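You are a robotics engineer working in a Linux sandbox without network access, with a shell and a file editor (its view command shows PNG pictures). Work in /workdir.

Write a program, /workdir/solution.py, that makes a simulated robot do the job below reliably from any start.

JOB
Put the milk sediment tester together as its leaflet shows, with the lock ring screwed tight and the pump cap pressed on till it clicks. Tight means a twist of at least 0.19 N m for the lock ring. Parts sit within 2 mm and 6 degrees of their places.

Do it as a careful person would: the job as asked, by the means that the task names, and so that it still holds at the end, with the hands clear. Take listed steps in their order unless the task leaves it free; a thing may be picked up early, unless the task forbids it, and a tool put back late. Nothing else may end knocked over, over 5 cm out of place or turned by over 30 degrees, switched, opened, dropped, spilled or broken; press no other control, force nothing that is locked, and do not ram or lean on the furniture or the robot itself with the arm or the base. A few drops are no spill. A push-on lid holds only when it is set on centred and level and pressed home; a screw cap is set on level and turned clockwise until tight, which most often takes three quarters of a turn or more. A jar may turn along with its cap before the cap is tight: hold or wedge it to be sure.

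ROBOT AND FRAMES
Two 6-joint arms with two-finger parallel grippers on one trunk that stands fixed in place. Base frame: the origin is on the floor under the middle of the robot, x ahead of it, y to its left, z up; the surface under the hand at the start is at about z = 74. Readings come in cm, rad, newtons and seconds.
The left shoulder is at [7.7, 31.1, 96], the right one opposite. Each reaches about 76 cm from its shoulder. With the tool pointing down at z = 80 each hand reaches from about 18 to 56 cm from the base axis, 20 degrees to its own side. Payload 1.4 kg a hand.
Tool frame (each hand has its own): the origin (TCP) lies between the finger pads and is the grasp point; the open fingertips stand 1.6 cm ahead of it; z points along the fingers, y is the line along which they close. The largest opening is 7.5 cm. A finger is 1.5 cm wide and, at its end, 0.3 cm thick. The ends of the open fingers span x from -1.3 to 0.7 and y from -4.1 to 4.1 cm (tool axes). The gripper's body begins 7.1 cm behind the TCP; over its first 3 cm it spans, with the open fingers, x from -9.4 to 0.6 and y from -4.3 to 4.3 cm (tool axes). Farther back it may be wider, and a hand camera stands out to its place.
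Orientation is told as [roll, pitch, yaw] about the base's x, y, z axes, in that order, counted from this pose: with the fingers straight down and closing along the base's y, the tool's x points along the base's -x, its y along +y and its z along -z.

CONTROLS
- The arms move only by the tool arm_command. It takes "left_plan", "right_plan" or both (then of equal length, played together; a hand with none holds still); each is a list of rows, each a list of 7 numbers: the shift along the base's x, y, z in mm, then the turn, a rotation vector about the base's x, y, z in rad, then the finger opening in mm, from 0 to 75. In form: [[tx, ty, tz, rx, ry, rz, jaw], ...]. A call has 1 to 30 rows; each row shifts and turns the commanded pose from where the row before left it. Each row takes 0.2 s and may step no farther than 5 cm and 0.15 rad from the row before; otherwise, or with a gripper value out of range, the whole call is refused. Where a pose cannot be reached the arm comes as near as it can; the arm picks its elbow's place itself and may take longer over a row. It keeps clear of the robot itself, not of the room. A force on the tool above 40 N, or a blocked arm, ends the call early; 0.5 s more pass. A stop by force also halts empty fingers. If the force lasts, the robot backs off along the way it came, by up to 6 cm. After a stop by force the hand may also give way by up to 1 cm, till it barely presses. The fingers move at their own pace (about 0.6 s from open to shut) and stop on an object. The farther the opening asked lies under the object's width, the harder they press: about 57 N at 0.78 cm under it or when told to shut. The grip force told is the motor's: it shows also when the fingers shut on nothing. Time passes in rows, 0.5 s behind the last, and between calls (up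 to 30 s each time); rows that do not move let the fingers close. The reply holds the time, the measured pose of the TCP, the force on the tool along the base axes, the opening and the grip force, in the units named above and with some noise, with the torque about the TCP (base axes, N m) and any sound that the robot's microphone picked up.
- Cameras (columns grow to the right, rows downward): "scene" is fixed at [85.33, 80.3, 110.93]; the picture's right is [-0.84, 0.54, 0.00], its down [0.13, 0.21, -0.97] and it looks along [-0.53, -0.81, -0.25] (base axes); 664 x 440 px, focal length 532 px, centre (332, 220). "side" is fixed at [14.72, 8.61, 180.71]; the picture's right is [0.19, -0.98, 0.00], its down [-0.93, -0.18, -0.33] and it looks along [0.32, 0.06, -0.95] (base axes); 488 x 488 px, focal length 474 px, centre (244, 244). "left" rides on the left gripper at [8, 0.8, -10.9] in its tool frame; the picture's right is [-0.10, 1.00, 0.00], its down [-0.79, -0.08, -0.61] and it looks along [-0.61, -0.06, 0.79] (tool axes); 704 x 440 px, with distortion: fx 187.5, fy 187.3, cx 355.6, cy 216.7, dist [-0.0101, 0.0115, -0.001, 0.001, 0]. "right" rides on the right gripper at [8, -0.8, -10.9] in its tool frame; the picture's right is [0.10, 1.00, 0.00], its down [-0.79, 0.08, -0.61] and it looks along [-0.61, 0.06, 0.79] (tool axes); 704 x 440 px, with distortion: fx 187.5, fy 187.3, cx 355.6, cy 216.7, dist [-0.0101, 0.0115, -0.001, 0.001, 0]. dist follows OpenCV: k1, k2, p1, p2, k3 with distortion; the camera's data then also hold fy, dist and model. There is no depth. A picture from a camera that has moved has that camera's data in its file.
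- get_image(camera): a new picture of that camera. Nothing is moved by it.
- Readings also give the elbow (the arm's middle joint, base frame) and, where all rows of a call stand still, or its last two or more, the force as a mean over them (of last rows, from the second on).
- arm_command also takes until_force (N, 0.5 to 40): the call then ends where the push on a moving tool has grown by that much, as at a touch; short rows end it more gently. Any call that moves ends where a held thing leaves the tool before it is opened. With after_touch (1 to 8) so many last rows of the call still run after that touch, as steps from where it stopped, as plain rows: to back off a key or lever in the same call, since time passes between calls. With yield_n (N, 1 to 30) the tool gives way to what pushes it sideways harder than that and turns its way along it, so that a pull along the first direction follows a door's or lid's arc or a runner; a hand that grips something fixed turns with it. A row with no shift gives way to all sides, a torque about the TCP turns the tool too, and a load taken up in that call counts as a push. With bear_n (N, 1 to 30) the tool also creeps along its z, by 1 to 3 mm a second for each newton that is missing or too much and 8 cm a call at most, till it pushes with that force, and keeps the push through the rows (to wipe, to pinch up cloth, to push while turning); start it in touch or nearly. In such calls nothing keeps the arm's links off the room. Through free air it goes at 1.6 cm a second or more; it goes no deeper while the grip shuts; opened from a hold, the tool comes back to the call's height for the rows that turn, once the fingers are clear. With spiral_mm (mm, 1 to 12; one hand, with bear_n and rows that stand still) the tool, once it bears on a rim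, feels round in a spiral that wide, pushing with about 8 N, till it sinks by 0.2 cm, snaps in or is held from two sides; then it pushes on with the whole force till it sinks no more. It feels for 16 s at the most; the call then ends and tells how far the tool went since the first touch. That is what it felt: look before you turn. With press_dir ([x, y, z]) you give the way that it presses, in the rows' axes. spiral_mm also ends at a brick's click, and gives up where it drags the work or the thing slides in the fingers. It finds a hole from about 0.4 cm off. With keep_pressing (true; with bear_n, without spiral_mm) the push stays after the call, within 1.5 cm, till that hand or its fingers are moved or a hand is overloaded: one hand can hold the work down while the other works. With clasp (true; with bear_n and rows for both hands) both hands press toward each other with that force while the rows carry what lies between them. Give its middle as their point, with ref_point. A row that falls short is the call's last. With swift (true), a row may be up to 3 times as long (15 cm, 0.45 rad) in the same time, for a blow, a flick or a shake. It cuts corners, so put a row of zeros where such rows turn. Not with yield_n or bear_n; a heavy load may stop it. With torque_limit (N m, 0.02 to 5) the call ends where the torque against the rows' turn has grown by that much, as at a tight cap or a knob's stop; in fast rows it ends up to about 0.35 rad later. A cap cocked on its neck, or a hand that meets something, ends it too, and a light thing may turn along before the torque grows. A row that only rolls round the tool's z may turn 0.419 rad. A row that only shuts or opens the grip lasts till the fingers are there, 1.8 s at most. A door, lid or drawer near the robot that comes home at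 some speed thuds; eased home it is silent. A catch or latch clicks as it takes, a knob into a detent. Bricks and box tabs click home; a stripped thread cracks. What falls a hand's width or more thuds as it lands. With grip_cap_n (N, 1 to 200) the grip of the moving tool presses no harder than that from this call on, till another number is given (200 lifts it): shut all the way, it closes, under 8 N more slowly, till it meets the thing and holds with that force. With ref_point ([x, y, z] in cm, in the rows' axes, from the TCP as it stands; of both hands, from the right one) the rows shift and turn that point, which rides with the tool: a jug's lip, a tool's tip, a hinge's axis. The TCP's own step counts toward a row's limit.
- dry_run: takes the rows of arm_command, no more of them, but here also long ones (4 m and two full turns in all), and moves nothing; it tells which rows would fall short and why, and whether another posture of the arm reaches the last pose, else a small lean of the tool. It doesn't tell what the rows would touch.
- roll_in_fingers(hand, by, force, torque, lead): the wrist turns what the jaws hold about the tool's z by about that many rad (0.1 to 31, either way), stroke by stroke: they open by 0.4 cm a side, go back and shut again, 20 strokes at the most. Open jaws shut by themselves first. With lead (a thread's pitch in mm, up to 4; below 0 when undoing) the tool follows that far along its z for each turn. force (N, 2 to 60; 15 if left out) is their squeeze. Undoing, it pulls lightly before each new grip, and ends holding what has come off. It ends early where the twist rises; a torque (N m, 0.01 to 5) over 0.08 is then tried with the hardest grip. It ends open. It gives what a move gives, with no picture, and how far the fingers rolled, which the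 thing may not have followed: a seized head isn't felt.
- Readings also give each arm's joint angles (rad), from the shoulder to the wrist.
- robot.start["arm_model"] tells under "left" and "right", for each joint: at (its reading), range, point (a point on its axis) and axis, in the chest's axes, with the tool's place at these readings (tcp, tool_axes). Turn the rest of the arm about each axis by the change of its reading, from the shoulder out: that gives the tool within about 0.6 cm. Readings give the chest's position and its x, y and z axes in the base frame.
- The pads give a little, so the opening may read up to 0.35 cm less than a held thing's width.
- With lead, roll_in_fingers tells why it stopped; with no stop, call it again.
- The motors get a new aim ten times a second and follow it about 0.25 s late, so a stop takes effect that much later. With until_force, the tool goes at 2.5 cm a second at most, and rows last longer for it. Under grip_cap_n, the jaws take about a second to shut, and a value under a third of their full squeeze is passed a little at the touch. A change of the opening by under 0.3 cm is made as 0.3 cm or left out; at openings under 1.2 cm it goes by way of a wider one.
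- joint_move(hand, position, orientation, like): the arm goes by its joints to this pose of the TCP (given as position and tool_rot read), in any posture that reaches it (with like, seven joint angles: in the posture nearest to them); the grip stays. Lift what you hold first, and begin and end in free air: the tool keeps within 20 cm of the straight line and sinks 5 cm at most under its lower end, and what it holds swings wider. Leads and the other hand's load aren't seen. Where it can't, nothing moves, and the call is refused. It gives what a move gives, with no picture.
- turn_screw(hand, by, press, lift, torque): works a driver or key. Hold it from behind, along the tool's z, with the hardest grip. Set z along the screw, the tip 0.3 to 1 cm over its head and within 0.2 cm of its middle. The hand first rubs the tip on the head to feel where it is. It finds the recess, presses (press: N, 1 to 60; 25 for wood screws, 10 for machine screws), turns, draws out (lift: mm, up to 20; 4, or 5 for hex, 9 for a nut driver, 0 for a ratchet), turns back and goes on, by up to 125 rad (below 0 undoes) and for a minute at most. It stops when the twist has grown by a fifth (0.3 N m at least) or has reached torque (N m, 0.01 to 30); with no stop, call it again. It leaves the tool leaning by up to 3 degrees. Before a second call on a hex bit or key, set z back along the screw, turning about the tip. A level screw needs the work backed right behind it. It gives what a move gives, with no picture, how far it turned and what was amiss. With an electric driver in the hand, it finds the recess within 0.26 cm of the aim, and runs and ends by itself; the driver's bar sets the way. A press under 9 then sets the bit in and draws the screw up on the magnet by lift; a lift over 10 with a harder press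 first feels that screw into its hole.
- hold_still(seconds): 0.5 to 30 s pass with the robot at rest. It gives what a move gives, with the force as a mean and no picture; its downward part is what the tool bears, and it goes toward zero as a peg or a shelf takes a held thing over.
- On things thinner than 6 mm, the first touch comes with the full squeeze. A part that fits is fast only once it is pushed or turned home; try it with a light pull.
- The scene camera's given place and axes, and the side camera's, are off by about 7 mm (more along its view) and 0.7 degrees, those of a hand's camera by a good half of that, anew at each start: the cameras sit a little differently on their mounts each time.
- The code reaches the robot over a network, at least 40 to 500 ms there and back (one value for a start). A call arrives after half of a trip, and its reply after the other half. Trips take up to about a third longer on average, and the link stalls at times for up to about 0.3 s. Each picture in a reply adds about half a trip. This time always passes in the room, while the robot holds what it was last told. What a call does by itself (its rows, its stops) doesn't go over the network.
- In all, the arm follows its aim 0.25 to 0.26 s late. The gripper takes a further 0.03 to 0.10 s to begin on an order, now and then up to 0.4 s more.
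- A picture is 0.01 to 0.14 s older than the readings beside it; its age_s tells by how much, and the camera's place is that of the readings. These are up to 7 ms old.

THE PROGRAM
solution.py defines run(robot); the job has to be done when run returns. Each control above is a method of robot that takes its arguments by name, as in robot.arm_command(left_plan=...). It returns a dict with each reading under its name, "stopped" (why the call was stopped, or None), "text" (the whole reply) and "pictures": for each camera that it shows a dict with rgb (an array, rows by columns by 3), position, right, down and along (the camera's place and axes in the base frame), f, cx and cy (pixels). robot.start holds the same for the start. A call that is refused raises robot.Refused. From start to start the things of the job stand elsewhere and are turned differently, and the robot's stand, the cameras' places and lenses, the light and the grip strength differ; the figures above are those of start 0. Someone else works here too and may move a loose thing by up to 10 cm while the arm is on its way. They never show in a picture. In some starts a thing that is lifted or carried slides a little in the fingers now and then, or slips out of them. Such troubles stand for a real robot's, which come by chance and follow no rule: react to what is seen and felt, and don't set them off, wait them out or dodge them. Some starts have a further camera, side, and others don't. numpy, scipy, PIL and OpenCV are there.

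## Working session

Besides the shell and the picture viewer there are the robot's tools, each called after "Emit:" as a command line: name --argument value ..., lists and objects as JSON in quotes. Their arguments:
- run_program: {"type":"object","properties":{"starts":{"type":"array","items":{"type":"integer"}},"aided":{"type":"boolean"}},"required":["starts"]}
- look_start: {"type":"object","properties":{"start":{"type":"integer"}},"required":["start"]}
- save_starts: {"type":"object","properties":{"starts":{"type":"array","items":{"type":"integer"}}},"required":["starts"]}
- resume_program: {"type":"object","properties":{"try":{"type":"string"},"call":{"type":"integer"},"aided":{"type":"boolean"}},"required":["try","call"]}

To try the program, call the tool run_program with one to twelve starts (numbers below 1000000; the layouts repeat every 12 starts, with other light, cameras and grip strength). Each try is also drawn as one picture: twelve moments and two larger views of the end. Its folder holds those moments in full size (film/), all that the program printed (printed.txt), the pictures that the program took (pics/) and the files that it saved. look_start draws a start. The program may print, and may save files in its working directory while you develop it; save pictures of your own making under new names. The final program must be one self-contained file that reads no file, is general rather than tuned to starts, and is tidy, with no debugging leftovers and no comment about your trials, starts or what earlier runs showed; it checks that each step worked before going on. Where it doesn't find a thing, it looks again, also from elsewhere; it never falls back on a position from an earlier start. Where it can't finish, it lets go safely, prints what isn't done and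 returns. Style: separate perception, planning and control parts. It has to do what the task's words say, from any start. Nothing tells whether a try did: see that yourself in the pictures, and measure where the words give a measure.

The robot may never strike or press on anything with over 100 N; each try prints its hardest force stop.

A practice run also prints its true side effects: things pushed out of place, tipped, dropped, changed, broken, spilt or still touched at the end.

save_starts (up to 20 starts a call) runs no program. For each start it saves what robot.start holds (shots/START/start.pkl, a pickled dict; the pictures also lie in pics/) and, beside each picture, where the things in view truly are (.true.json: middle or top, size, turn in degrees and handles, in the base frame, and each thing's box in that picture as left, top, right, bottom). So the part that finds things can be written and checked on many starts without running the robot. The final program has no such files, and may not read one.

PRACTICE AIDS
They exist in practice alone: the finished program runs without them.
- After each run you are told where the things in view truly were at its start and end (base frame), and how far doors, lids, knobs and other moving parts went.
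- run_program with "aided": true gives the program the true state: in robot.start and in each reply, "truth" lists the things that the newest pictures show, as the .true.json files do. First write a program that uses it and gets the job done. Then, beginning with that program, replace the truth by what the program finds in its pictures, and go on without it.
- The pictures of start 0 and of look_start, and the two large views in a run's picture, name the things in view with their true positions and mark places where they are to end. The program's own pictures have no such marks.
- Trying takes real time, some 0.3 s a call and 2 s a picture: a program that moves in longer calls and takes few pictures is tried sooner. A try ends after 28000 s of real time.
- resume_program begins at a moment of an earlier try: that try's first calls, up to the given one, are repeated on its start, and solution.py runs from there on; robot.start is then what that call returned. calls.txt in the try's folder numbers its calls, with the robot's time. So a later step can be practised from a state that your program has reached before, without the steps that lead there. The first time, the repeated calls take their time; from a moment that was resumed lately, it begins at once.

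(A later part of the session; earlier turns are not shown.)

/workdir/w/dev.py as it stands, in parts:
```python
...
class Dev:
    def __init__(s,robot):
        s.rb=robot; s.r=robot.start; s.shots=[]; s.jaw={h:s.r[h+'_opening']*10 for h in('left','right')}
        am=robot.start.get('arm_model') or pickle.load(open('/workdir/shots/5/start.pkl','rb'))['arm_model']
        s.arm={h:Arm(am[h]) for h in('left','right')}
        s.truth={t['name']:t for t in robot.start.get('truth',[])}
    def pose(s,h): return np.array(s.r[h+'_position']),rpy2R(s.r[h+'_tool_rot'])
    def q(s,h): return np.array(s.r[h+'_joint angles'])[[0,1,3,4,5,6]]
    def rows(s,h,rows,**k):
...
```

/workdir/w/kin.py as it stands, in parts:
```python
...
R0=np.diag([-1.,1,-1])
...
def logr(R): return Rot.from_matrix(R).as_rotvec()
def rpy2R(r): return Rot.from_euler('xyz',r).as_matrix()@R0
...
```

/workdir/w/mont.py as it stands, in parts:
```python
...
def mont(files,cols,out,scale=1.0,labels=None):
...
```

View /workdir/w/a.png

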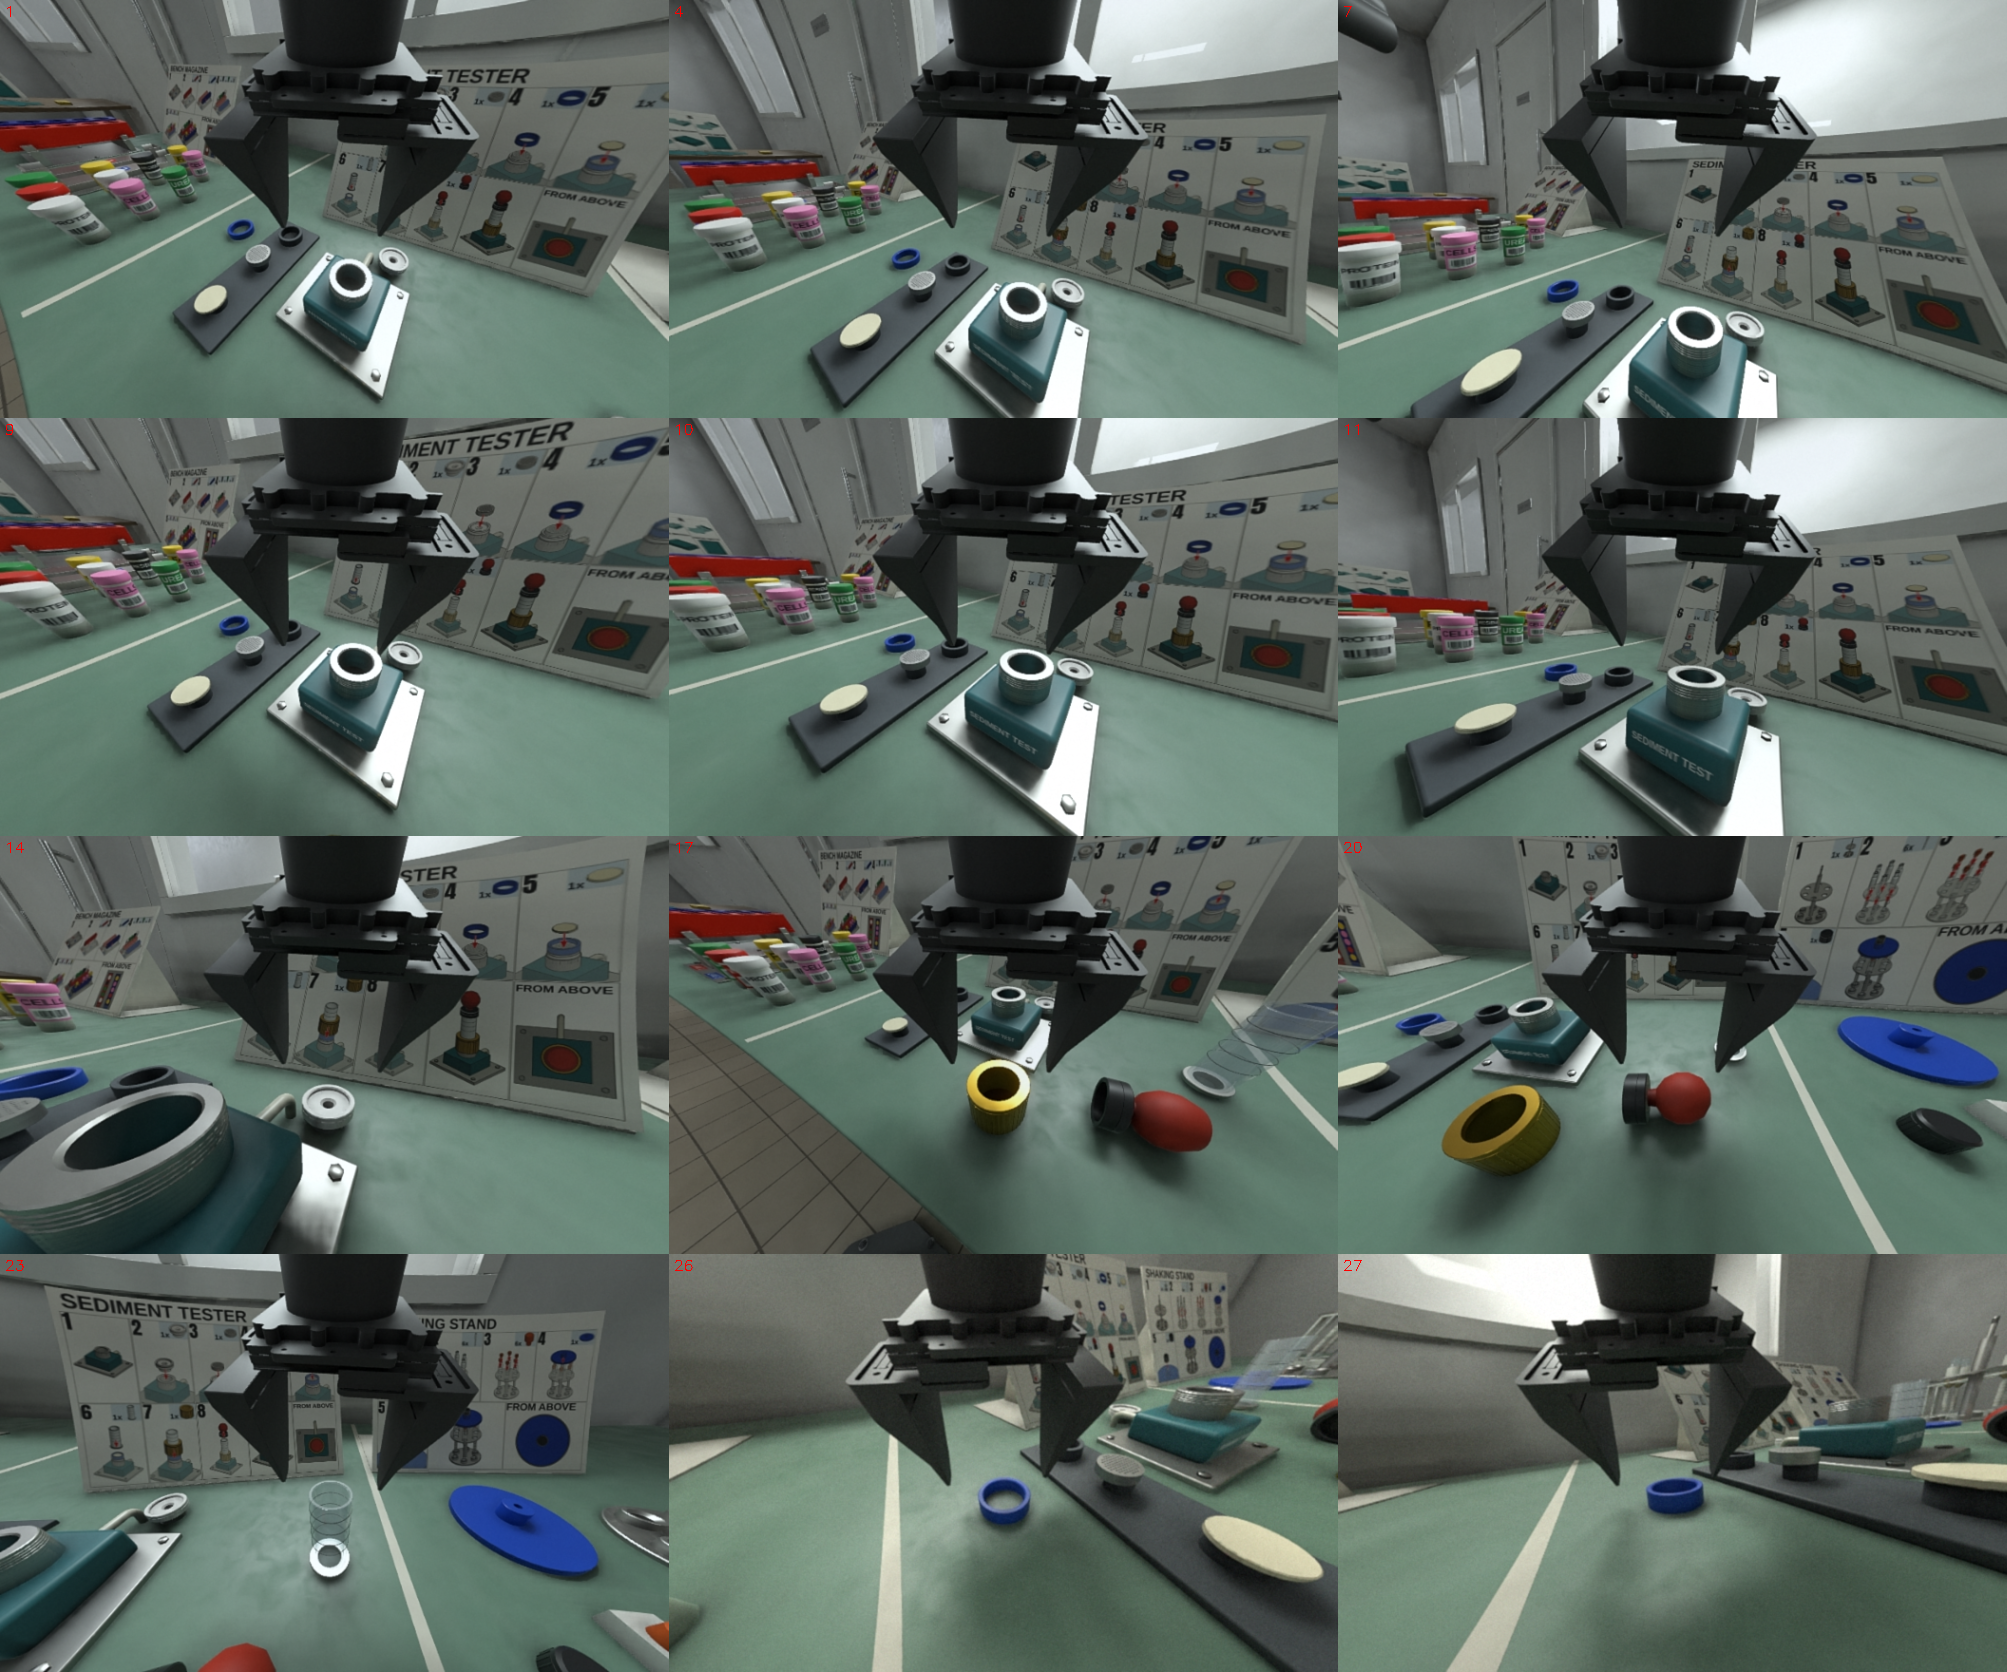

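```bash
cd /workdir; cat > w/sfm.py <<'E'
import sys; sys.path.insert(0,'/workdir/w')
from kin import *
import cv2, scipy.sparse as sp
from scipy.sparse.linalg import spsolve
np.set_printoptions(precision=2,suppress=True,linewidth=200)
def K(p): return np.array([[p['f'],0,p['cx']],[0,p.get('fy',p['f']),p['cy']],[0,0,1.]])
def camR(p):
    u,_,v=np.linalg.svd(np.array([p['right'],p['down'],p['along']]).T); return u@v
def norm(p,uv): 
    return cv2.undistortPointsIter(np.array(uv,float).reshape(-1,1,2),K(p),np.array(p.get('dist',np.zeros(5))),None,None,(3,30,1e-9)).reshape(-1,2)
def gmask(S,cam):
    I=np.array([s['pic']['rgb'].mean(2) for s in S if s['cam']==cam])
    m=np.zeros(I.shape[1:],np.uint8)
    cv2.fillPoly(m,[np.array([(300,180),(320,270),(390,270),(395,175),(420,180),(505,280),(470,350),(435,440),(270,440),(240,350),(200,290)])],1)
    return m
def feats(S):
    sift=cv2.SIFT_create(3000,contrastThreshold=0.015)
    F=[]
    for s in S:
        g=cv2.cvtColor(s['pic']['rgb'],cv2.COLOR_RGB2GRAY)
        m=gmask([s],s['cam']) if s['cam'] in('left','right') else np.zeros(g.shape,np.uint8)
        k,d=sift.detectAndCompute(g,255*(1-m))
        d=np.sqrt(d/d.sum(1,keepdims=True))
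        uv=np.array([x.pt for x in k])-0.25
        F.append((uv,norm(s['pic'],uv),d))
    return F
def tracks(S,F):
    par={}
    def find(a):
        while par.setdefault(a,a)!=a: par[a]=par[par[a]];a=par[a]
        return a
    for i in range(len(S)):
        for j in range(i):
            D=F[i][2]@F[j][2].T
            b=D.argmax(1);best=D.max(1);D2=np.partition(D,-2,axis=1)[:,-2]
            ok=(np.sqrt(2-2*best.clip(max=1))<0.75*np.sqrt(2-2*D2))&(D.argmax(0)[b]==np.arange(len(b)))
            a=np.nonzero(ok)[0];b=b[ok]
            if len(a)<20: continue
            E,m=cv2.findEssentialMat(F[i][1][a],F[j][1][b],np.eye(3),cv2.USAC_MAGSAC,0.999,1/187)
            if m is None or m.sum()<18: continue
            for x,y in zip(a[m.ravel()>0],b[m.ravel()>0]): par[find((i,x))]=find((j,y))
    T={}
    for a in list(par): T.setdefault(find(a),[]).append(a)
    return [t for t in T.values() if len(t)>=3 and len({a[0] for a in t})==len(t)]
def tri(C,R,obs):
    A=np.zeros((3,3));b=np.zeros(3)
    for i,n in obs:
        d=R[i]@np.r_[n,1];d/=np.linalg.norm(d);M=np.eye(3)-np.outer(d,d);A+=M;b+=M@C[i]
    return np.linalg.solve(A+1e-9*np.eye(3),b)
def skew(v):
    z=np.zeros(len(v));return np.array([[z,-v[:,2],v[:,1]],[v[:,2],z,-v[:,0]],[-v[:,1],v[:,0],z]]).transpose(2,0,1)
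def ba(C,R,X,ci,pi,n,f,C0,R0_,sig=(1.0,0.08),its=10,c=1.0,fix=None):
    nc=len(C);lam=1e-4
    for it in range(its):
        d=X[pi]-C[ci];Pc=np.einsum('nji,nj->ni',R[ci],d);z=Pc[:,2].clip(1)
        e=(Pc[:,:2]/z[:,None]-n)*f[:,None]
        w=1/np.sqrt(1+(e**2).sum(1)/c**2)*(Pc[:,2]>1)/0.3
        Jp=np.zeros((len(z),2,3));Jp[:,0,0]=Jp[:,1,1]=1/z;Jp[:,:,2]=-Pc[:,:2]/z[:,None]**2
        Jp=(Jp*(f*w)[:,None,None])@R[ci].transpose(0,2,1)
        J=np.concatenate([-Jp,Jp@skew(d),Jp],2)
        cols=np.concatenate([ci[:,None]*6+np.arange(6),nc*6+pi[:,None]*3+np.arange(3)],1)
        Js=sp.csr_matrix((J.ravel(),(np.repeat(np.arange(2*len(z)),9),np.repeat(cols,2,0).ravel())),shape=(2*len(z),nc*6+3*len(X)))
        H=(Js.T@Js);g=Js.T@(e*w[:,None]).ravel()
        pw=np.r_[np.tile([sig[0]**-2]*3+[sig[1]**-2]*3,nc),np.full(3*len(X),1e-4)]
        pe=np.r_[np.c_[C-C0,Rot.from_matrix(R@R0_.transpose(0,2,1)).as_rotvec()].ravel(),np.zeros(3*len(X))]
        if fix:
            for k,(x,s_) in fix.items():
                pw[nc*6+3*k:nc*6+3*k+3]=s_**-2.;pe[nc*6+3*k:nc*6+3*k+3]=X[k]-x
        H=(H+sp.diags(pw)).tocsr();g=g+pw*pe
        m=nc*6;A=H[:m,:m].toarray();B=H[:m,m:];Dm=H[m:,m:].tobsr((3,3));Di=sp.bsr_matrix((np.linalg.inv(Dm.data),Dm.indices,Dm.indptr))
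        BD=B@Di;dc=-np.linalg.solve(A-(BD@B.T).toarray(),g[:m]-BD@g[m:]);dx=-Di@(g[m:]+B.T@dc)
        dc=dc.reshape(-1,6);C=C+dc[:,:3];R=Rot.from_rotvec(dc[:,3:]).as_matrix()@R;X=X+dx.reshape(-1,3)
    return C,R,X,np.linalg.norm(e,axis=1)
def solve(S):
    F=feats(S);T=tracks(S,F)
    C0=np.array([s['pic']['position'] for s in S]);Rr=np.array([camR(s['pic']) for s in S]);C,R=C0.copy(),Rr.copy()
    fs=np.array([s['pic']['f'] for s in S])
    for c,thr in((8,40),(3,10),(1,3),(0.5,1.5)):
        X=[];ci=[];pi=[];n=[]
        for t in T:
            o=[(i,F[i][1][k]) for i,k in t];x=tri(C,R,o)
            P=np.array([R[i].T@(x-C[i]) for i,_ in o])
            if P[:,2].min()<3 or np.linalg.norm(x-C[o[0][0]])>400: continue
            er=np.linalg.norm(P[:,:2]/P[:,2:]-[a for _,a in o],axis=1)*187
            if np.median(er)>thr: continue
            for i,a in o: ci.append(i);pi.append(len(X));n.append(a)
            X.append(x)
        ci=np.array(ci);pi=np.array(pi);n=np.array(n)
        C,R,X,e=ba(C,R,np.array(X),ci,pi,n,fs[ci],C0,Rr,c=c)
        print(len(T),len(X),np.median(e),np.bincount(ci,minlength=len(S)).min())
    return dict(C=C,R=R,X=X,ci=ci,pi=pi,n=n,e=e,C0=C0,R0=Rr)
if __name__=='__main__':
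    S=pickle.load(open(sys.argv[1]+'/shots.pkl','rb'));o=solve(S);pickle.dump(o,open(sys.argv[1]+'/ba.pkl','wb'))
    for i,s in enumerate(S): print(i,s['cam'],(o['ci']==i).sum(),o['C'][i]-o['C0'][i],np.degrees(logr(o['R'][i]@o['R0'][i].T)),s['r'][s['cam']+'_joint angles'])
E
time python3 w/sfm.py runs/004_start5
```

```text
1977 1806 0.3170932359903078 0
1977 1738 0.26309239835582393 0
1977 1718 0.23601413358097517 0
1977 1673 0.19876864768606095 0
0 right 296 [-0.08 -0.28  0.04] [-0.01 -0.03  0.84] [0.463, 0.873, 0.0, 0.84, 1.197, 1.691, 0.48]
1 right 362 [-0.1  -0.26  0.03] [ 0.09 -0.17  0.84] [0.463, 0.869, 0.0, 0.873, 1.14, 1.578, 0.009]
2 right 116 [-0.16 -0.31 -0.1 ] [ 0.6  -0.34  0.83] [0.464, 0.878, 0.0, 0.833, 1.196, 1.447, -0.48]
3 right 259 [-0.09 -0.36  0.03] [-0.29  0.05  1.08] [0.508, 0.613, 0.0, 1.349, 0.726, 1.822, 0.469]
4 right 366 [-0.14 -0.15  0.09] [-0.14 -0.25  1.3 ] [0.466, 0.564, 0.0, 1.429, 0.623, 1.576, 0.009]
5 right 167 [-0.12 -0.11  0.09] [ 0.32 -0.38  1.18] [0.414, 0.6, 0.0, 1.344, 0.733, 1.297, -0.483]
6 right 177 [-0.06 -0.44 -0.  ] [-0.61 -0.05  1.23] [0.56, 0.454, 0.0, 1.705, 0.304, 1.974, 0.442]
7 right 312 [-0.13 -0.18  0.13] [-0.44 -0.32  1.42] [0.468, 0.386, 0.0, 1.813, 0.154, 1.574, 0.016]
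8 right 186 [-0.08 -0.09  0.21] [ 0.1  -0.44  1.33] [0.365, 0.433, 0.0, 1.712, 0.298, 1.162, -0.452]
9 right 311 [-0.04 -0.38  0.15] [ 0.18 -0.19  0.87] [0.459, 0.866, 0.0, 1.103, 0.897, 1.562, -0.009]
10 right 317 [ 0.01 -0.39  0.17] [-0.08 -0.21  1.04] [0.464, 0.654, 0.0, 1.536, 0.452, 1.573, 0.0]
11 right 220 [ 0.02 -0.38  0.23] [-0.42 -0.33  1.32] [0.464, 0.496, 0.0, 1.922, -0.063, 1.573, 0.003]
12 right 368 [-0.09 -0.26  0.07] [-0.02 -0.23  1.05] [0.464, 0.623, 0.0, 1.218, 0.845, 1.571, 0.002]
13 right 335 [-0.23 -0.04  0.13] [ 0.04 -0.26  1.29] [0.295, 1.049, 0.0, 0.592, 0.981, 1.571, -0.002]
14 right 260 [-0.2  -0.16  0.27] [ 0.03 -0.27  1.3 ] [0.295, 1.063, 0.0, 0.942, 0.611, 1.573, 0.002]
15 right 306 [-0.23 -0.02  0.11] [ 0.04 -0.26  1.29] [0.29, 1.023, 0.0, 0.677, 0.925, 1.571, 0.0]
16 right 230 [ 0.02 -0.07  0.04] [ 0.32 -0.32  0.68] [0.405, 0.407, 0.0, 1.573, 0.988, 1.569, -0.003]
17 right 207 [ 0.08 -0.18  0.24] [ 0.32 -0.32  0.75] [0.41, 0.504, 0.0, 1.806, 0.653, 1.569, 0.0]
18 right 232 [ 0.   -0.08  0.06] [ 0.33 -0.31  0.73] [0.412, 0.405, 0.0, 1.62, 0.953, 1.573, 0.0]
19 right 295 [0.02 0.23 0.1 ] [ 0.54 -0.71  0.95] [0.047, 0.459, 0.0, 1.485, 1.012, 1.573, 0.0]
20 right 168 [0.12 0.15 0.29] [ 0.57 -0.67  0.88] [0.049, 0.574, 0.0, 1.696, 0.695, 1.573, 0.003]
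21 right 287 [0.04 0.2  0.07] [ 0.58 -0.69  0.89] [0.047, 0.482, 0.0, 1.499, 1.004, 1.573, 0.002]
22 right 297 [-0.07  0.4   0.11] [ 0.51 -0.69  1.16] [-0.112, 0.771, 0.0, 0.81, 1.199, 1.567, -0.002]
23 right 295 [-0.02  0.36  0.25] [ 0.54 -0.69  1.12] [-0.113, 0.766, 0.0, 1.215, 0.82, 1.567, 0.0]
24 right 292 [-0.09  0.34  0.03] [ 0.5  -0.75  1.06] [-0.113, 0.82, 0.0, 0.649, 1.314, 1.567, 0.0]
25 left 97 [-0.1  -0.13 -0.24] [ 1.34  1.44 -1.27] [0.328, 0.805, 0.0, 1.018, 0.969, 1.569, 0.0]
26 left 63 [-0.13  0.01  0.27] [ 1.48  1.32 -1.26] [0.33, 0.909, 0.0, 1.278, 0.599, 1.569, 0.002]
27 left 0 [0. 0. 0.] [0. 0. 0.] [0.332, 0.7, 0.0, 1.904, -0.232, 1.576, 0.0]
28 left 103 [-0.13 -0.22 -0.27] [ 1.4   1.39 -1.25] [0.328, 0.792, 0.0, 1.033, 0.949, 1.569, 0.0]
29 left 149 [ 0.08  0.23 -0.22] [ 2.05  1.11 -1.24] [0.524, 0.881, 0.0, 0.81, 1.105, 1.569, 0.003]
30 left 64 [0.21 0.28 0.02] [ 2.01  1.1  -1.3 ] [0.527, 0.918, 0.0, 1.175, 0.696, 1.571, 0.0]
31 left 20 [0.18 0.12 0.01] [ 3.03  1.05 -0.93] [0.525, 0.672, 0.0, 1.848, -0.147, 1.573, -0.003]
32 left 150 [ 0.08  0.21 -0.27] [ 2.07  1.04 -1.26] [0.524, 0.852, 0.0, 0.845, 1.079, 1.573, -0.002]
33 left 95 [ 0.31  0.17 -0.35] [ 2.21  0.88 -1.21] [0.609, 0.567, 0.0, 1.37, 0.869, 1.571, 0.003]
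34 left 40 [ 0.44  0.29 -0.05] [ 2.26  0.84 -1.2 ] [0.613, 0.668, 0.0, 1.621, 0.492, 1.573, 0.0]
35 left 7 [-0.38  0.01 -0.44] [ 3.15  0.07 -0.14] [0.614, 0.499, 0.0, 2.168, -0.291, 1.573, -0.003]
36 left 101 [ 0.25  0.13 -0.31] [ 2.27  0.76 -1.34] [0.607, 0.531, 0.0, 1.398, 0.843, 1.562, -0.005]
37 left 154 [ 0.33  0.71 -0.61] [ 2.85  0.49 -1.2 ] [0.712, 1.101, 0.0, 0.503, 1.033, 1.571, 0.002]
38 left 104 [ 0.49  0.66 -0.38] [ 2.89  0.63 -1.15] [0.714, 1.038, 0.0, 0.829, 0.754, 1.573, 0.003]
real	0m17.636s
user	0m29.241s
sys	0m1.259s
```

```bash
cd /workdir; cat > w/fitk.py <<'E'
import sys; sys.path.insert(0,'/workdir/w')
from sfm import *
from scipy.optimize import least_squares
run=sys.argv[1];S=pickle.load(open(run+'/shots.pkl','rb'));o=pickle.load(open(run+'/ba.pkl','rb'))
am=pickle.load(open('shots/5/start.pkl','rb'))['arm_model'];A={h:Arm(am[h]) for h in am}
D=[]
for i,s in enumerate(S):
    h=s['cam']
    if h not in A or (o['ci']==i).sum()<60: continue
    r=s['r'];q=np.array(r[h+'_joint angles'])[[0,1,3,4,5,6]];p=np.array(r[h+'_position']);R=rpy2R(r[h+'_tool_rot'])
    a,b,J,P=A[h].fk(q,True)
    if i<3 or i>36: print(a-p,np.degrees(logr(b@R.T)),R.T@(o['C0'][i]-p),(R.T@o['R0'][i]).round(3).ravel())
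    ax=J[3:].T
    ms=[(1.0,(P[1]+P[2])/2,1),(1.0,(P[2]+P[3])/2,2),(0.4,P[3],2),(0.4,P[4],4),(0.7,a+b@[-4,0,-10],5)]
    tau=np.array([sum(m*9.8*np.cross(x-P[j],[0,0,-1])@ax[j]/100 for m,x,l in ms if l>=j) for j in range(6)])
    D.append((i,h,ax,P,tau))
def res(x,sag,show=False):
    out=[]
    for i,h,ax,P,tau in D:
        y=x[7:].reshape(2,-1)[int(h=='left')]
        dq=y[:6]+(y[12:18]*tau if sag else 0)
        C=o['C0'][i];R=o['R0'][i]
        w=dq@ax+R@y[9:12];t=(dq[:,None]*np.cross(ax,C-P)).sum(0)+R@y[6:9]
        C1=C+t;R1=rv(w)@R
        m=np.array([45,-5,85]);C1=rv(x[3:6])@(C1-m)*(1+x[6])+m+x[:3];R1=rv(x[3:6])@R1
        e=np.r_[(o['C'][i]-C1)*10,np.degrees(logr(o['R'][i]@R1.T))];out+=[e*[3,3,3,10,10,10]]
        if show: print(i,h,e,tau)
    y=x[7:].reshape(2,-1)
    return np.r_[np.ravel(out),(y/([0.04]*6+[0.3]*3+[0.006]*3+[0.01]*6)).ravel()]
for sag in (0,1):
    f=least_squares(res,np.zeros(7+36),args=(sag,));print(sag,f.cost);print(f.x[:3],np.degrees(f.x[3:6]),f.x[6])
    for y in f.x[7:].reshape(2,-1): print(np.degrees(y[:6]),y[6:9],np.degrees(y[9:12]),np.degrees(y[12:]))
res(f.x,1,True)
E
python3 w/fitk.py runs/004_start5
```

```text
[ 0.02  0.06 -0.  ] [ 0.03 -0.03  0.11] [  7.92  -0.71 -11.01] [ 0.1  -0.79 -0.61  0.99  0.08  0.06 -0.   -0.61  0.79]
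[-0.03 -0.01  0.01] [ 0.    0.02 -0.01] [  7.91  -0.75 -11.  ] [ 0.1  -0.79 -0.61  0.99  0.07  0.06 -0.   -0.61  0.79]
[-0.    0.01 -0.04] [0.02 0.06 0.07] [  7.9   -0.84 -10.98] [ 0.1  -0.79 -0.61  0.99  0.08  0.06 -0.   -0.61  0.79]
[-0.   -0.    0.02] [ 0.01 -0.06  0.04] [  8.06   0.77 -10.96] [-0.1  -0.79 -0.61  0.99 -0.08 -0.06 -0.   -0.61  0.79]
[0.03 0.02 0.05] [-0.01 -0.04 -0.02] [  8.03   0.82 -10.95] [-0.1  -0.79 -0.61  0.99 -0.08 -0.06 -0.   -0.61  0.79]
0 196.88523124909358
[ 0.63 -1.14  1.33] [-0.24 -1.5  -0.71] -0.022742256889847833
[ 0.83  1.13  0.28 -0.09 -1.38 -0.53] [ 0.19 -0.14 -0.05] [-0.32 -0.22 -0.23] [ 0. -0.  0. -0.  0. -0.]
[-1.55  1.62 -0.25  2.22 -0.19 -2.08] [-0.45 -0.72 -0.43] [-0.19 -0.03  0.16] [0. 0. 0. 0. 0. 0.]
1 156.267845346937
[ 0.67 -1.06  1.23] [-0.25 -1.48 -0.6 ] -0.021751213806809402
[ 0.75  0.25  0.68 -0.2  -1.39 -0.5 ] [ 0.2  -0.22 -0.02] [-0.27 -0.24 -0.24] [-0.    0.06 -0.06  0.49 -0.09 -0.  ]
[-1.48  1.41 -2.71  1.74 -0.2  -2.1 ] [-0.46 -0.59 -0.4 ] [-0.18 -0.04  0.18] [-0.    0.    0.51  0.5  -0.   -0.  ]
0 right [ 0.44 -0.37  0.12  0.04  0.03 -0.08] [ 0.   11.28  5.33  0.42 -0.04 -0.  ]
1 right [ 0.3  -0.32  0.27 -0.03  0.05 -0.12] [ 0.   11.3   5.38  0.45 -0.    0.  ]
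2 right [-0.04 -1.3  -0.49  0.21 -0.04 -0.1 ] [ 0.   11.31  5.34  0.42  0.04 -0.  ]
3 right [-0.03 -0.33 -0.29  0.05  0.1   0.  ] [ 0.   10.02  5.55  0.66 -0.09 -0.  ]
4 right [-0.55  1.11  0.25 -0.02  0.04  0.13] [ 0.    9.75  5.6   0.74 -0.   -0.  ]
5 right [0.09 0.26 0.38 0.01 0.05 0.08] [ 0.    9.96  5.57  0.67  0.1  -0.  ]
6 right [-0.36 -0.29 -0.73  0.05  0.02  0.04] [ 0.    8.92  5.52  0.87 -0.13  0.  ]
7 right [-0.95  1.14  0.08 -0.03  0.05  0.13] [ 0.    8.48  5.56  0.98 -0.   -0.  ]
8 right [ 0.13  0.21  0.63 -0.08  0.09  0.11] [0.   8.81 5.56 0.89 0.13 0.  ]
9 right [ 0.52 -0.78  0.21  0.06  0.04 -0.1 ] [ 0.   11.26  5.35  0.46  0.   -0.  ]
10 right [ 0.55 -0.55 -0.19  0.02  0.05 -0.11] [ 0.   10.03  5.31  0.71 -0.   -0.  ]
11 right [ 0.09 -0.12 -0.14 -0.01  0.    0.02] [ 0.    8.73  5.04  0.98 -0.   -0.  ]
12 right [ 0.37 -0.42  0.7   0.02  0.05 -0.07] [ 0.   10.14  5.61  0.67  0.   -0.  ]
13 right [ 0.09  0.52  0.11 -0.01 -0.07  0.12] [ 0.   12.33  5.6   0.73  0.   -0.  ]
14 right [ 0.03  0.29 -0.49 -0.01 -0.08  0.13] [ 0.   12.37  5.59  0.74 -0.   -0.  ]
15 right [ 0.03  0.74 -0.36 -0.02 -0.06  0.13] [ 0.   12.27  5.64  0.73  0.   -0.  ]
16 right [-0.08  0.22  0.32 -0.02  0.1  -0.2 ] [ 0.    8.29  5.22  0.34  0.   -0.  ]
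17 right [-0.22  0.17  0.35  0.    0.06 -0.14] [ 0.    8.44  4.69  0.35  0.   -0.  ]
18 right [-0.4   0.26  0.32 -0.01  0.11 -0.15] [ 0.    8.22  5.16  0.33 -0.    0.  ]
19 right [-0.14  0.16 -0.01 -0.13 -0.04  0.05] [ 0.    8.7   5.26  0.36 -0.    0.  ]
20 right [ 0.33 -0.13 -0.19 -0.1  -0.05 -0.01] [ 0.    8.99  4.78  0.35 -0.    0.  ]
21 right [-0.07 -0.09 -0.61 -0.1  -0.01  0.02] [ 0.    8.79  5.19  0.32 -0.    0.  ]
22 right [ 0.03  0.1   0.28 -0.16 -0.09  0.11] [ 0.   10.79  5.38  0.56  0.   -0.  ]
23 right [-0.01 -0.08 -0.36 -0.14 -0.07  0.08] [ 0.   10.79  5.41  0.54  0.   -0.  ]
24 right [-0.15 -0.52 -0.08 -0.16 -0.16  0.01] [ 0.   10.89  5.22  0.56  0.   -0.  ]
25 left [ 0.59 -0.09 -0.5  -0.13 -0.05  0.02] [ 0.   11.09  5.49  0.55  0.    0.  ]
26 left [-0.47  1.04  1.73  0.05  0.    0.02] [ 0.   11.28  5.15  0.56  0.    0.  ]
28 left [ 0.34 -0.98 -0.5  -0.11 -0.1   0.03] [ 0.   11.04  5.51  0.57  0.    0.  ]
29 left [-0.23  0.3   0.45  0.06  0.03  0.04] [ 0.   11.44  5.45  0.54  0.    0.  ]
30 left [ 0.44 -0.01  0.37  0.03  0.09 -0.03] [ 0.   11.47  5.3   0.55 -0.    0.  ]
32 left [-0.2   0.09  0.29  0.02 -0.05  0.01] [ 0.   11.32  5.48  0.57 -0.    0.  ]
33 left [ 0.06  0.02 -1.    0.03  0.    0.08] [ 0.    9.61  5.44  0.53 -0.    0.  ]
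36 left [-0.36 -0.4   0.03  0.02 -0.1  -0.09] [ 0.    9.41  5.48  0.57  0.   -0.  ]
37 left [-0.83  0.71 -1.24  0.06 -0.02 -0.06] [ 0.   12.48  5.56  0.72 -0.    0.  ]
38 left [ 0.66 -0.59  0.32  0.03  0.1  -0.02] [ 0.   12.35  5.67  0.73 -0.    0.  ]
```

```bash
cd /workdir; cat > w/kba.py <<'E'
import sys; sys.path.insert(0,'/workdir/w')
from sfm import *
am=pickle.load(open('/workdir/shots/5/start.pkl','rb'))['arm_model'];A={h:Arm(am[h]) for h in am}
NP=18
SIG=np.array([0.03]*6+[0.3]*3+[0.006]*3+[1e-6,0.002,0.002,0.01,0.01,0.01])
def kjac(s):
    h=s['cam'];r=s['r'];q=np.array(r[h+'_joint angles'])[[0,1,3,4,5,6]]
    a,b,J,P=A[h].fk(q,True);ax=J[3:].T;C=np.array(s['pic']['position']);R=camR(s['pic'])
    ms=[(1.0,(P[1]+P[2])/2,1),(1.0,(P[2]+P[3])/2,2),(0.4,P[3],2),(0.4,P[4],4),(0.7,a+b@[-4,0,-10],5)]
    tau=np.array([sum(m*9.8*np.cross(x-P[j],[0,0,-1])@ax[j]/100 for m,x,l in ms if l>=j) for j in range(6)])
    Jq=np.vstack([np.cross(ax,C-P).T,ax.T]);Z=np.zeros((3,3))
    return np.hstack([Jq,np.block([[R,Z],[Z,R]]),Jq*tau]),ax,P,tau
def pred(s,y,kj):
    _,ax,P,tau=kj;C=np.array(s['pic']['position']);R=camR(s['pic']);dq=y[:6]+y[12:]*tau
    C=C+R@y[6:9];R=R@rv(y[9:12])
    for j in range(5,-1,-1):
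        Q=rv(ax[j]*dq[j]);C=P[j]+Q@(C-P[j]);R=Q@R
    return C,R
def kba(S,o,its=8,sig=(0.05,0.002),SIG=SIG):
    C,R,X,ci,pi,n=[o[k] for k in('C','R','X','ci','pi','n')];f=np.array([s['pic']['f'] for s in S])[ci]
    KJ=[kjac(s) for s in S];th=np.zeros((2,NP));nc=len(S);hi=[int(s['cam']=='left') for s in S]
    for it in range(its):
        d=X[pi]-C[ci];Pc=np.einsum('nji,nj->ni',R[ci],d);z=Pc[:,2].clip(1)
        e=(Pc[:,:2]/z[:,None]-n)*f[:,None]
        w=1/np.sqrt(1+(e**2).sum(1)/0.25)*(Pc[:,2]>1)/0.3
        Jp=np.zeros((len(z),2,3));Jp[:,0,0]=Jp[:,1,1]=1/z;Jp[:,:,2]=-Pc[:,:2]/z[:,None]**2
        Jp=(Jp*(f*w)[:,None,None])@R[ci].transpose(0,2,1)
        J=np.concatenate([-Jp,Jp@skew(d),Jp],2)
        cols=np.concatenate([ci[:,None]*6+np.arange(6),nc*6+pi[:,None]*3+np.arange(3)],1)
        Js=sp.csr_matrix((J.ravel(),(np.repeat(np.arange(2*len(z)),9),np.repeat(cols,2,0).ravel())),shape=(2*len(z),nc*6+3*len(X)))
        H=(Js.T@Js+1e-4*sp.eye(Js.shape[1])).tocsr();g=Js.T@(e*w[:,None]).ravel()
        m=nc*6;B=H[:m,m:];Dm=H[m:,m:].tobsr((3,3));Di=sp.bsr_matrix((np.linalg.inv(Dm.data),Dm.indices,Dm.indptr))
        BD=B@Di;Hh=np.zeros((m+2*NP,)*2);gg=np.zeros(m+2*NP)
        Hh[:m,:m]=H[:m,:m].toarray()-(BD@B.T).toarray();gg[:m]=g[:m]-BD@g[m:]
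        W=np.repeat(sig,3)**-1.;dev=[]
        for i,s in enumerate(S):
            c,r=pred(s,th[hi[i]],KJ[i]);ee=np.r_[C[i]-c,logr(R[i]@r.T)];dev.append(ee)
            Jm=np.hstack([np.eye(6),-KJ[i][0]])*W[:,None];ix=np.r_[6*i:6*i+6,m+hi[i]*NP:m+hi[i]*NP+NP]
            Hh[np.ix_(ix,ix)]+=Jm.T@Jm;gg[ix]+=Jm.T@(ee*W)
        pw=np.tile(SIG,2)**-2;Hh[m:,m:]+=np.diag(pw);gg[m:]+=pw*th.ravel()
        dd=-np.linalg.solve(Hh,gg);dc=dd[:m];dx=-Di@(g[m:]+B.T@dc);th=th+dd[m:].reshape(2,-1)
        dc=dc.reshape(-1,6);C=C+dc[:,:3];R=Rot.from_rotvec(dc[:,3:]).as_matrix()@R;X=X+dx.reshape(-1,3)
    return dict(o,C=C,R=R,X=X,th=th,e=np.linalg.norm(e,axis=1),dev=np.array(dev),sd=np.sqrt(np.diag(np.linalg.inv(Hh)))[m:].reshape(2,-1))
def proj(p,C,R,X):
    return cv2.projectPoints((np.array(X,float).reshape(-1,3)-C)@R,np.zeros(3),np.zeros(3),K(p),np.array(p.get('dist',np.zeros(5))))[0].reshape(-1,2)
def circ(c,r,z,n=90):
    t=np.linspace(0,2*np.pi,n);return np.c_[c[0]+r*np.cos(t),c[1]+r*np.sin(t),0*t+z]
def zoom(s,C,R,c,half,curves=(),out=500):
    "virtual pinhole view centred on c"
    z=c-C;dist=np.linalg.norm(z);z=z/dist;x=np.cross(z,[0,0,1]);x/=np.linalg.norm(x);y=np.cross(z,x);V=np.array([x,y,z]).T
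    f=out/2/(half/dist);g=(np.arange(out)-out/2)/f
    D=np.stack([*np.meshgrid(g,g),np.ones((out,out))],-1).reshape(-1,3)@V.T
    uv=proj(s['pic'],C,R,C+D).reshape(out,out,2).astype(np.float32)
    im=cv2.remap(s['pic']['rgb'][:,:,::-1].copy(),uv[...,0],uv[...,1],cv2.INTER_CUBIC)
    for cv in curves:
        P=(cv-C)@V;u=P[:,:2]/P[:,2:]*f+out/2
        for a in u: cv2.circle(im,tuple(np.round(a).astype(int)),1,(0,0,255),-1)
    return im
if __name__=='__main__':
    run=sys.argv[1];S=pickle.load(open(run+'/shots.pkl','rb'));o=kba(S,pickle.load(open(run+'/ba.pkl','rb')));pickle.dump(o,open(run+'/kba.pkl','wb'))
    print(np.median(o['e']),o['dev'].std(0)*[10,10,10,57,57,57])
    for y in (*o['th'],*o['sd']): print(np.degrees(y[:6]),y[6:9],np.degrees(y[9:12]),np.degrees(y[12:]))
E
python3 w/kba.py runs/004_start5; python3 -c "
import sys; sys.path.insert(0,'w')
from kba import *; from mont import *
S=pickle.load(open('runs/004_start5/shots.pkl','rb'));o=pickle.load(open('runs/004_start5/kba.pkl','rb'))
ims=[]
for i,c,r,z in [(14,[61.4,-13.3,75.1],2.25,76.3),(17,[39.8,-15.3,76.2],2.9,78.5),(26,[53.7,13.7,74.7],2.25,75.4),(26,[42.8,4.2,76.4],1.7,76.6),(11,[42.8,4.2,76.4],1.7,76.6),(30,[50.4,4.3,76.7],1.75,77.2),(23,[54.9,-35.5,76],2.25,74.8),(11,[50.4,4.3,76.7],1.75,77.2)]:
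    ims.append(zoom(S[i],o['C'][i],o['R'][i],np.array(c),4,[circ(c,r,z,40)]))
mont(ims,4,'w/a.png')
"
```

```text
0.19825616569457222 [0.29 0.47 0.32 0.06 0.04 0.09]
[ 0.67  0.13  0.5  -0.17 -1.46 -0.47] [ 0.2  -0.2  -0.01] [-0.24 -0.25 -0.27] [ 0.    0.05 -0.02  0.42 -0.12  0.  ]
[-1.21  0.77 -0.37  2.11 -0.07 -1.95] [-0.25 -0.43 -0.33] [-0.1  -0.06  0.13] [ 0.    0.05  0.06  0.39  0.   -0.  ]
[0.14 0.25 0.34 0.17 0.12 0.33] [0.08 0.06 0.04] [0.1  0.22 0.27] [0.   0.01 0.07 0.12 0.45 0.57]
[0.21 0.42 0.48 0.42 0.35 0.36] [0.19 0.14 0.16] [0.32 0.34 0.33] [0.   0.02 0.08 0.29 0.57 0.57]
```

View /workdir/w/a.png

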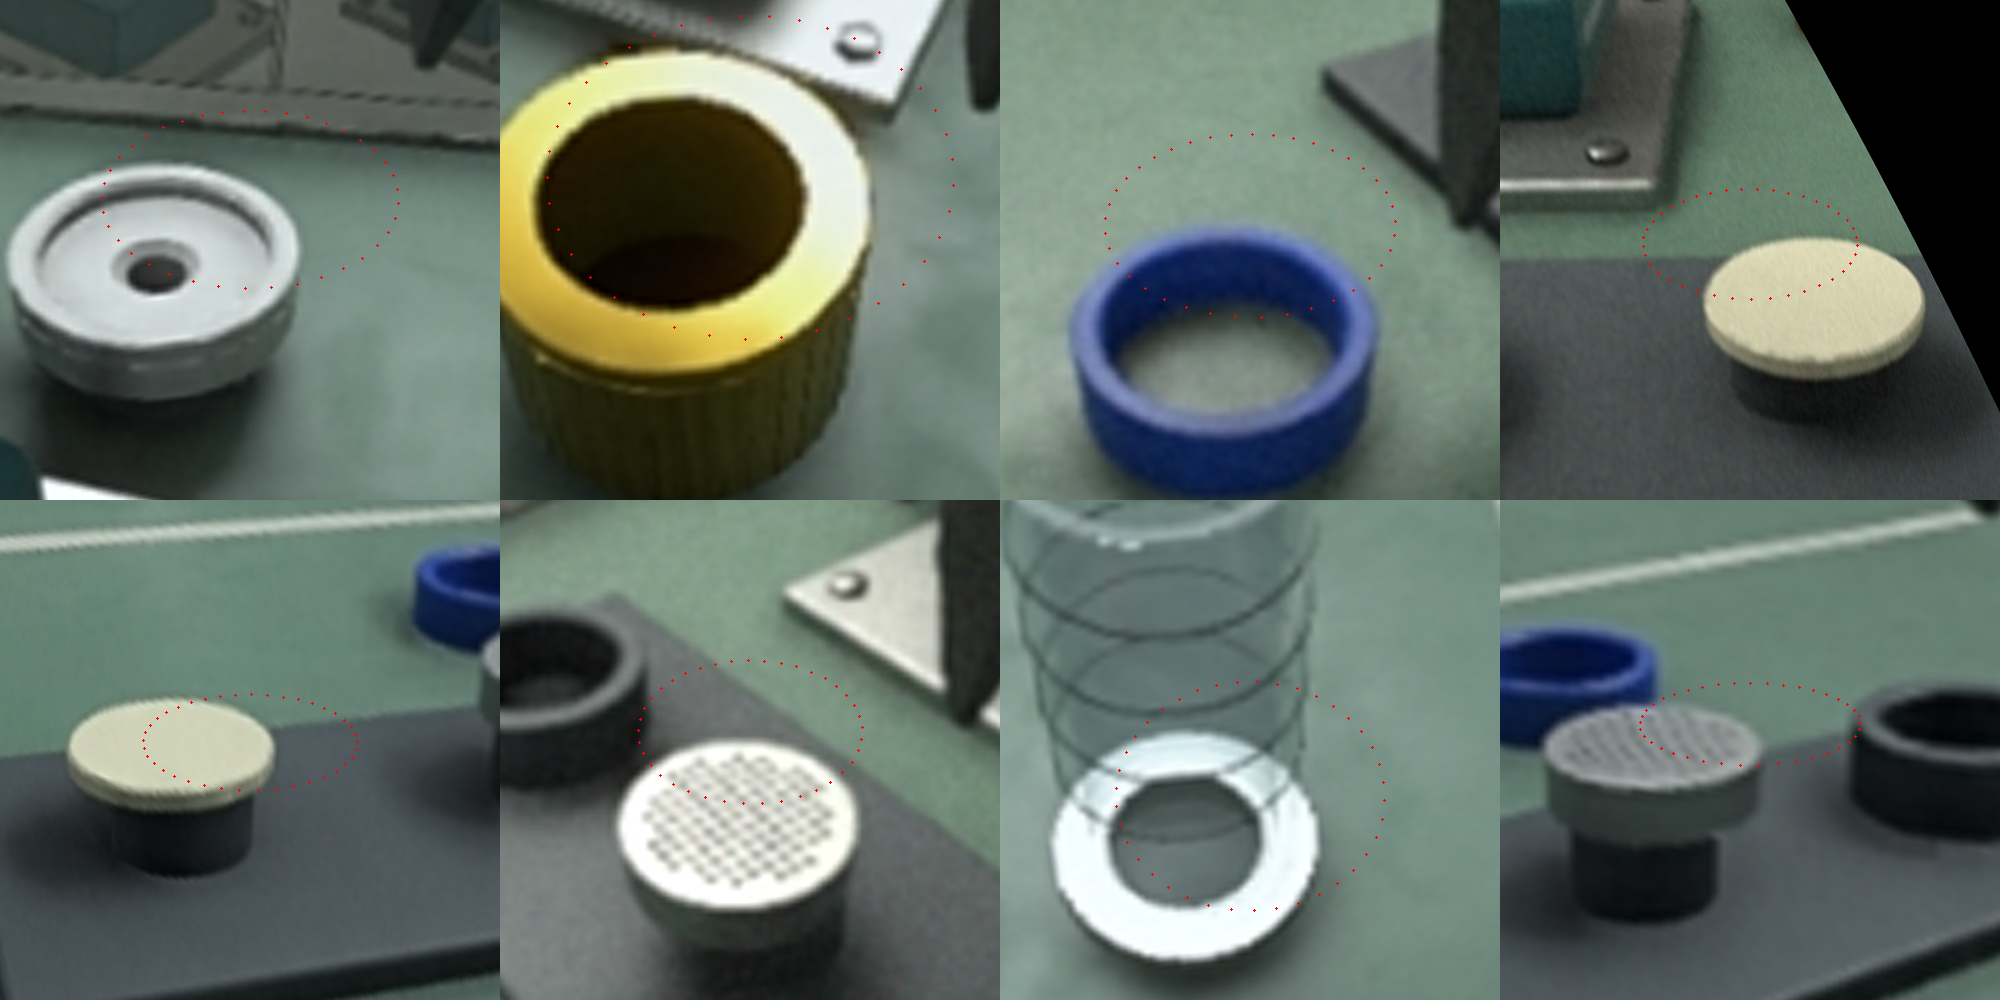

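```bash
cd /workdir; cat > w/reg.py <<'E'
import sys; sys.path.insert(0,'/workdir/w')
from kba import *
from scipy.optimize import minimize
from scipy.ndimage import map_coordinates
def fproj(p,C,R,X):
    P=(X-C)@R;z=np.maximum(P[...,2],0.5);x=P[...,0]/z;y=P[...,1]/z
    k1,k2,p1,p2,k3=p.get('dist',np.zeros(5));r2=np.minimum(x*x+y*y,6);k=1+r2*(k1+r2*k2)
    return np.stack([p['f']*(x*k+2*p1*x*y+p2*(r2+2*x*x))+p['cx'],p.get('fy',p['f'])*(y*k+p1*(r2+2*y*y)+2*p2*x*y)+p['cy']],-1)
def grads(s,sg):
    I=cv2.GaussianBlur(np.sqrt(s['pic']['rgb'].astype(np.float32)),(0,0),sg)
    return cv2.Sobel(I,-1,1,0)/8,cv2.Sobel(I,-1,0,1)/8
def samp(G,uv):
    sh=uv.shape[:-1];u=uv.reshape(-1,2).astype(np.float32);n=len(u);pad=(-n)%1000
    u=np.r_[u,np.zeros((pad,2),np.float32)].reshape(-1,1000,2)
    return cv2.remap(G,u[...,0],u[...,1],cv2.INTER_LINEAR).reshape(-1,3)[:n].reshape(*sh,3)
def score(S,o,G,views,cs,rs,n=24):
    t=np.arange(n)*2*np.pi/n;tot=0
    for i in views:
      for r in rs:
        X=cs[:,None]+r*np.c_[np.cos(t),np.sin(t),0*t]
        uv=fproj(S[i]['pic'],o['C'][i],o['R'][i],X);T=np.roll(uv,1,1)-np.roll(uv,-1,1);T/=np.linalg.norm(T,axis=-1,keepdims=True)+1e-9
        g=np.linalg.norm(samp(G[i][0],uv)*T[...,1:]-samp(G[i][1],uv)*T[...,:1],axis=-1)
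        tot=tot+np.sqrt(g).mean(1)
    return tot/len(views)/len(rs)
def umeyama(A,B,scale=True):
    a=A-A.mean(0);b=B-B.mean(0);u,s,v=np.linalg.svd(b.T@a);D=np.diag([1,1,np.linalg.det(u@v)]);R=u@D@v;k=(s*np.diag(D)).sum()/(a*a).sum() if scale else 1
    return k,R,B.mean(0)-k*R@A.mean(0)
def register(S,o,truth):
    G=[grads(s,1.5) for s in S];G1=[grads(s,0.7) for s in S];Aa=[];B=[]
    for n,rs,dz in [('drain insert',[2.22,1.85],0),('lock ring',[2.85,2.0],0),('seal ring',[2.22,1.82],0),('filter pad',[1.68],0),('sieve disc',[1.73],0),('tester barrel',[2.22,1.3],-9.2)]:
        t=truth[n];c=np.array([*t['centre'][:2],t['foot_top_z'][1]+dz]);V=[]
        if t['tilt']>2: continue
        for i,s in enumerate(S):
            if s['cam'] not in('left','right'): continue
            u=fproj(s['pic'],o['C'][i],o['R'][i],c);d=c-o['C'][i]
            if (o['ci']==i).sum()>60 and 60<u[0]<640 and 30<u[1]<230 and not(u[1]>165 and 220<u[0]<480) and np.linalg.norm(d)<36 and d@o['R'][i][:,2]>3 and -d[2]/np.linalg.norm(d)>0.35: V.append(i)
        if len(V)<2: continue
        g=np.arange(-2.4,2.41,0.2);cs=c+np.stack(np.meshgrid(g,g,g),-1).reshape(-1,3)
        b=cs[score(S,o,G,V,cs,rs).argmax()]
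        for st in(0.06,0.02):
            g=np.arange(-5,6)*st;cs=b+np.stack(np.meshgrid(g,g,g),-1).reshape(-1,3);sc=score(S,o,G1,V,cs,rs,48);b=cs[sc.argmax()]
        print(n,len(V),b-c,sc.max());Aa.append(b);B.append(c)
    return np.array(Aa),np.array(B)
if __name__=='__main__':
    run=sys.argv[1];S=pickle.load(open(run+'/shots.pkl','rb'));o=pickle.load(open(run+'/kba.pkl','rb'))
    truth={t['name']:t for s in S[::-1] for t in s['truth']}
    Aa,B=register(S,o,truth);k,R,t=umeyama(Aa,B);print(k,np.degrees(logr(R)),t,(k*Aa@R.T+t-B)*10)
    o['C']=k*o['C']@R.T+t;o['X']=k*o['X']@R.T+t;o['R']=R@o['R'];pickle.dump(o,open(run+'/reg.pkl','wb'))
    for i in range(0,len(S),3):
        s=S[i];h=s['cam'];dR=o['R'][i]@o['R0'][i].T;p=np.array(s['r'][h+'_position'])
        print(i,h,o['C'][i]-o['C0'][i],np.degrees(logr(dR)),o['C'][i]+dR@(p-o['C0'][i])-p)
E
time python3 w/reg.py runs/004_start5
```

```text
drain insert 11 [-0.8   1.32 -0.8 ] 1.3228203598402855
lock ring 9 [-0.72  0.88 -0.38] 1.466795816988958
seal ring 10 [-1.3   1.18 -0.6 ] 1.3128854370465866
filter pad 18 [-1.04  0.96 -0.4 ] 1.670477455024902
sieve disc 15 [-1.12  1.1  -0.5 ] 1.5299818942399506
tester barrel 4 [-0.38  1.14 -0.82] 1.7133670252610311
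0.9989470912102295 [-0.22 -1.15 -1.07] [ 2.59 -0.49 -0.34] [[-0.28  0.25  0.27]
 [-0.15 -0.02  0.21]
 [-0.02  0.01 -0.36]
 [ 0.64 -0.03 -0.15]
 [-0.32 -0.01  0.34]
 [ 0.14 -0.2  -0.31]]
0 right [-0.08 -0.27 -0.28] [0.1  0.22 0.27] [-0.12 -0.2  -0.32]
3 right [-0.15 -0.32 -0.35] [-0.17  0.3   0.51] [-0.18 -0.23 -0.42]
6 right [-0.15 -0.39 -0.44] [-0.49  0.21  0.66] [-0.16 -0.25 -0.49]
9 right [-0.1  -0.47 -0.32] [0.3  0.03 0.31] [-0.13 -0.38 -0.3 ]
12 right [-0.15 -0.36 -0.29] [ 0.1  -0.02  0.48] [-0.2  -0.26 -0.28]
15 right [-0.14 -0.28 -0.35] [ 0.16 -0.01  0.73] [-0.2  -0.12 -0.34]
18 right [-0.28 -0.22 -0.26] [ 0.46 -0.1   0.17] [-0.27 -0.12 -0.21]
21 right [-0.25 -0.15 -0.24] [ 0.7  -0.42  0.32] [-0.19  0.01 -0.15]
24 right [-0.23 -0.21 -0.2 ] [ 0.61 -0.46  0.48] [-0.16 -0.03 -0.12]
27 left [ 0.22  0.48 -0.76] [ 2.23  1.77 -1.42] [ 0.02  0.28 -1.34]
30 left [ 0.36  0.71 -0.36] [ 2.09  1.58 -1.84] [-0.05  0.69 -0.84]
33 left [ 0.42  0.67 -0.41] [ 2.28  1.42 -1.76] [ 0.01  0.72 -0.9 ]
36 left [ 0.38  0.64 -0.37] [ 2.33  1.29 -1.9 ] [-0.04  0.66 -0.87]
real	0m6.902s
user	0m6.593s
sys	0m0.748s
```

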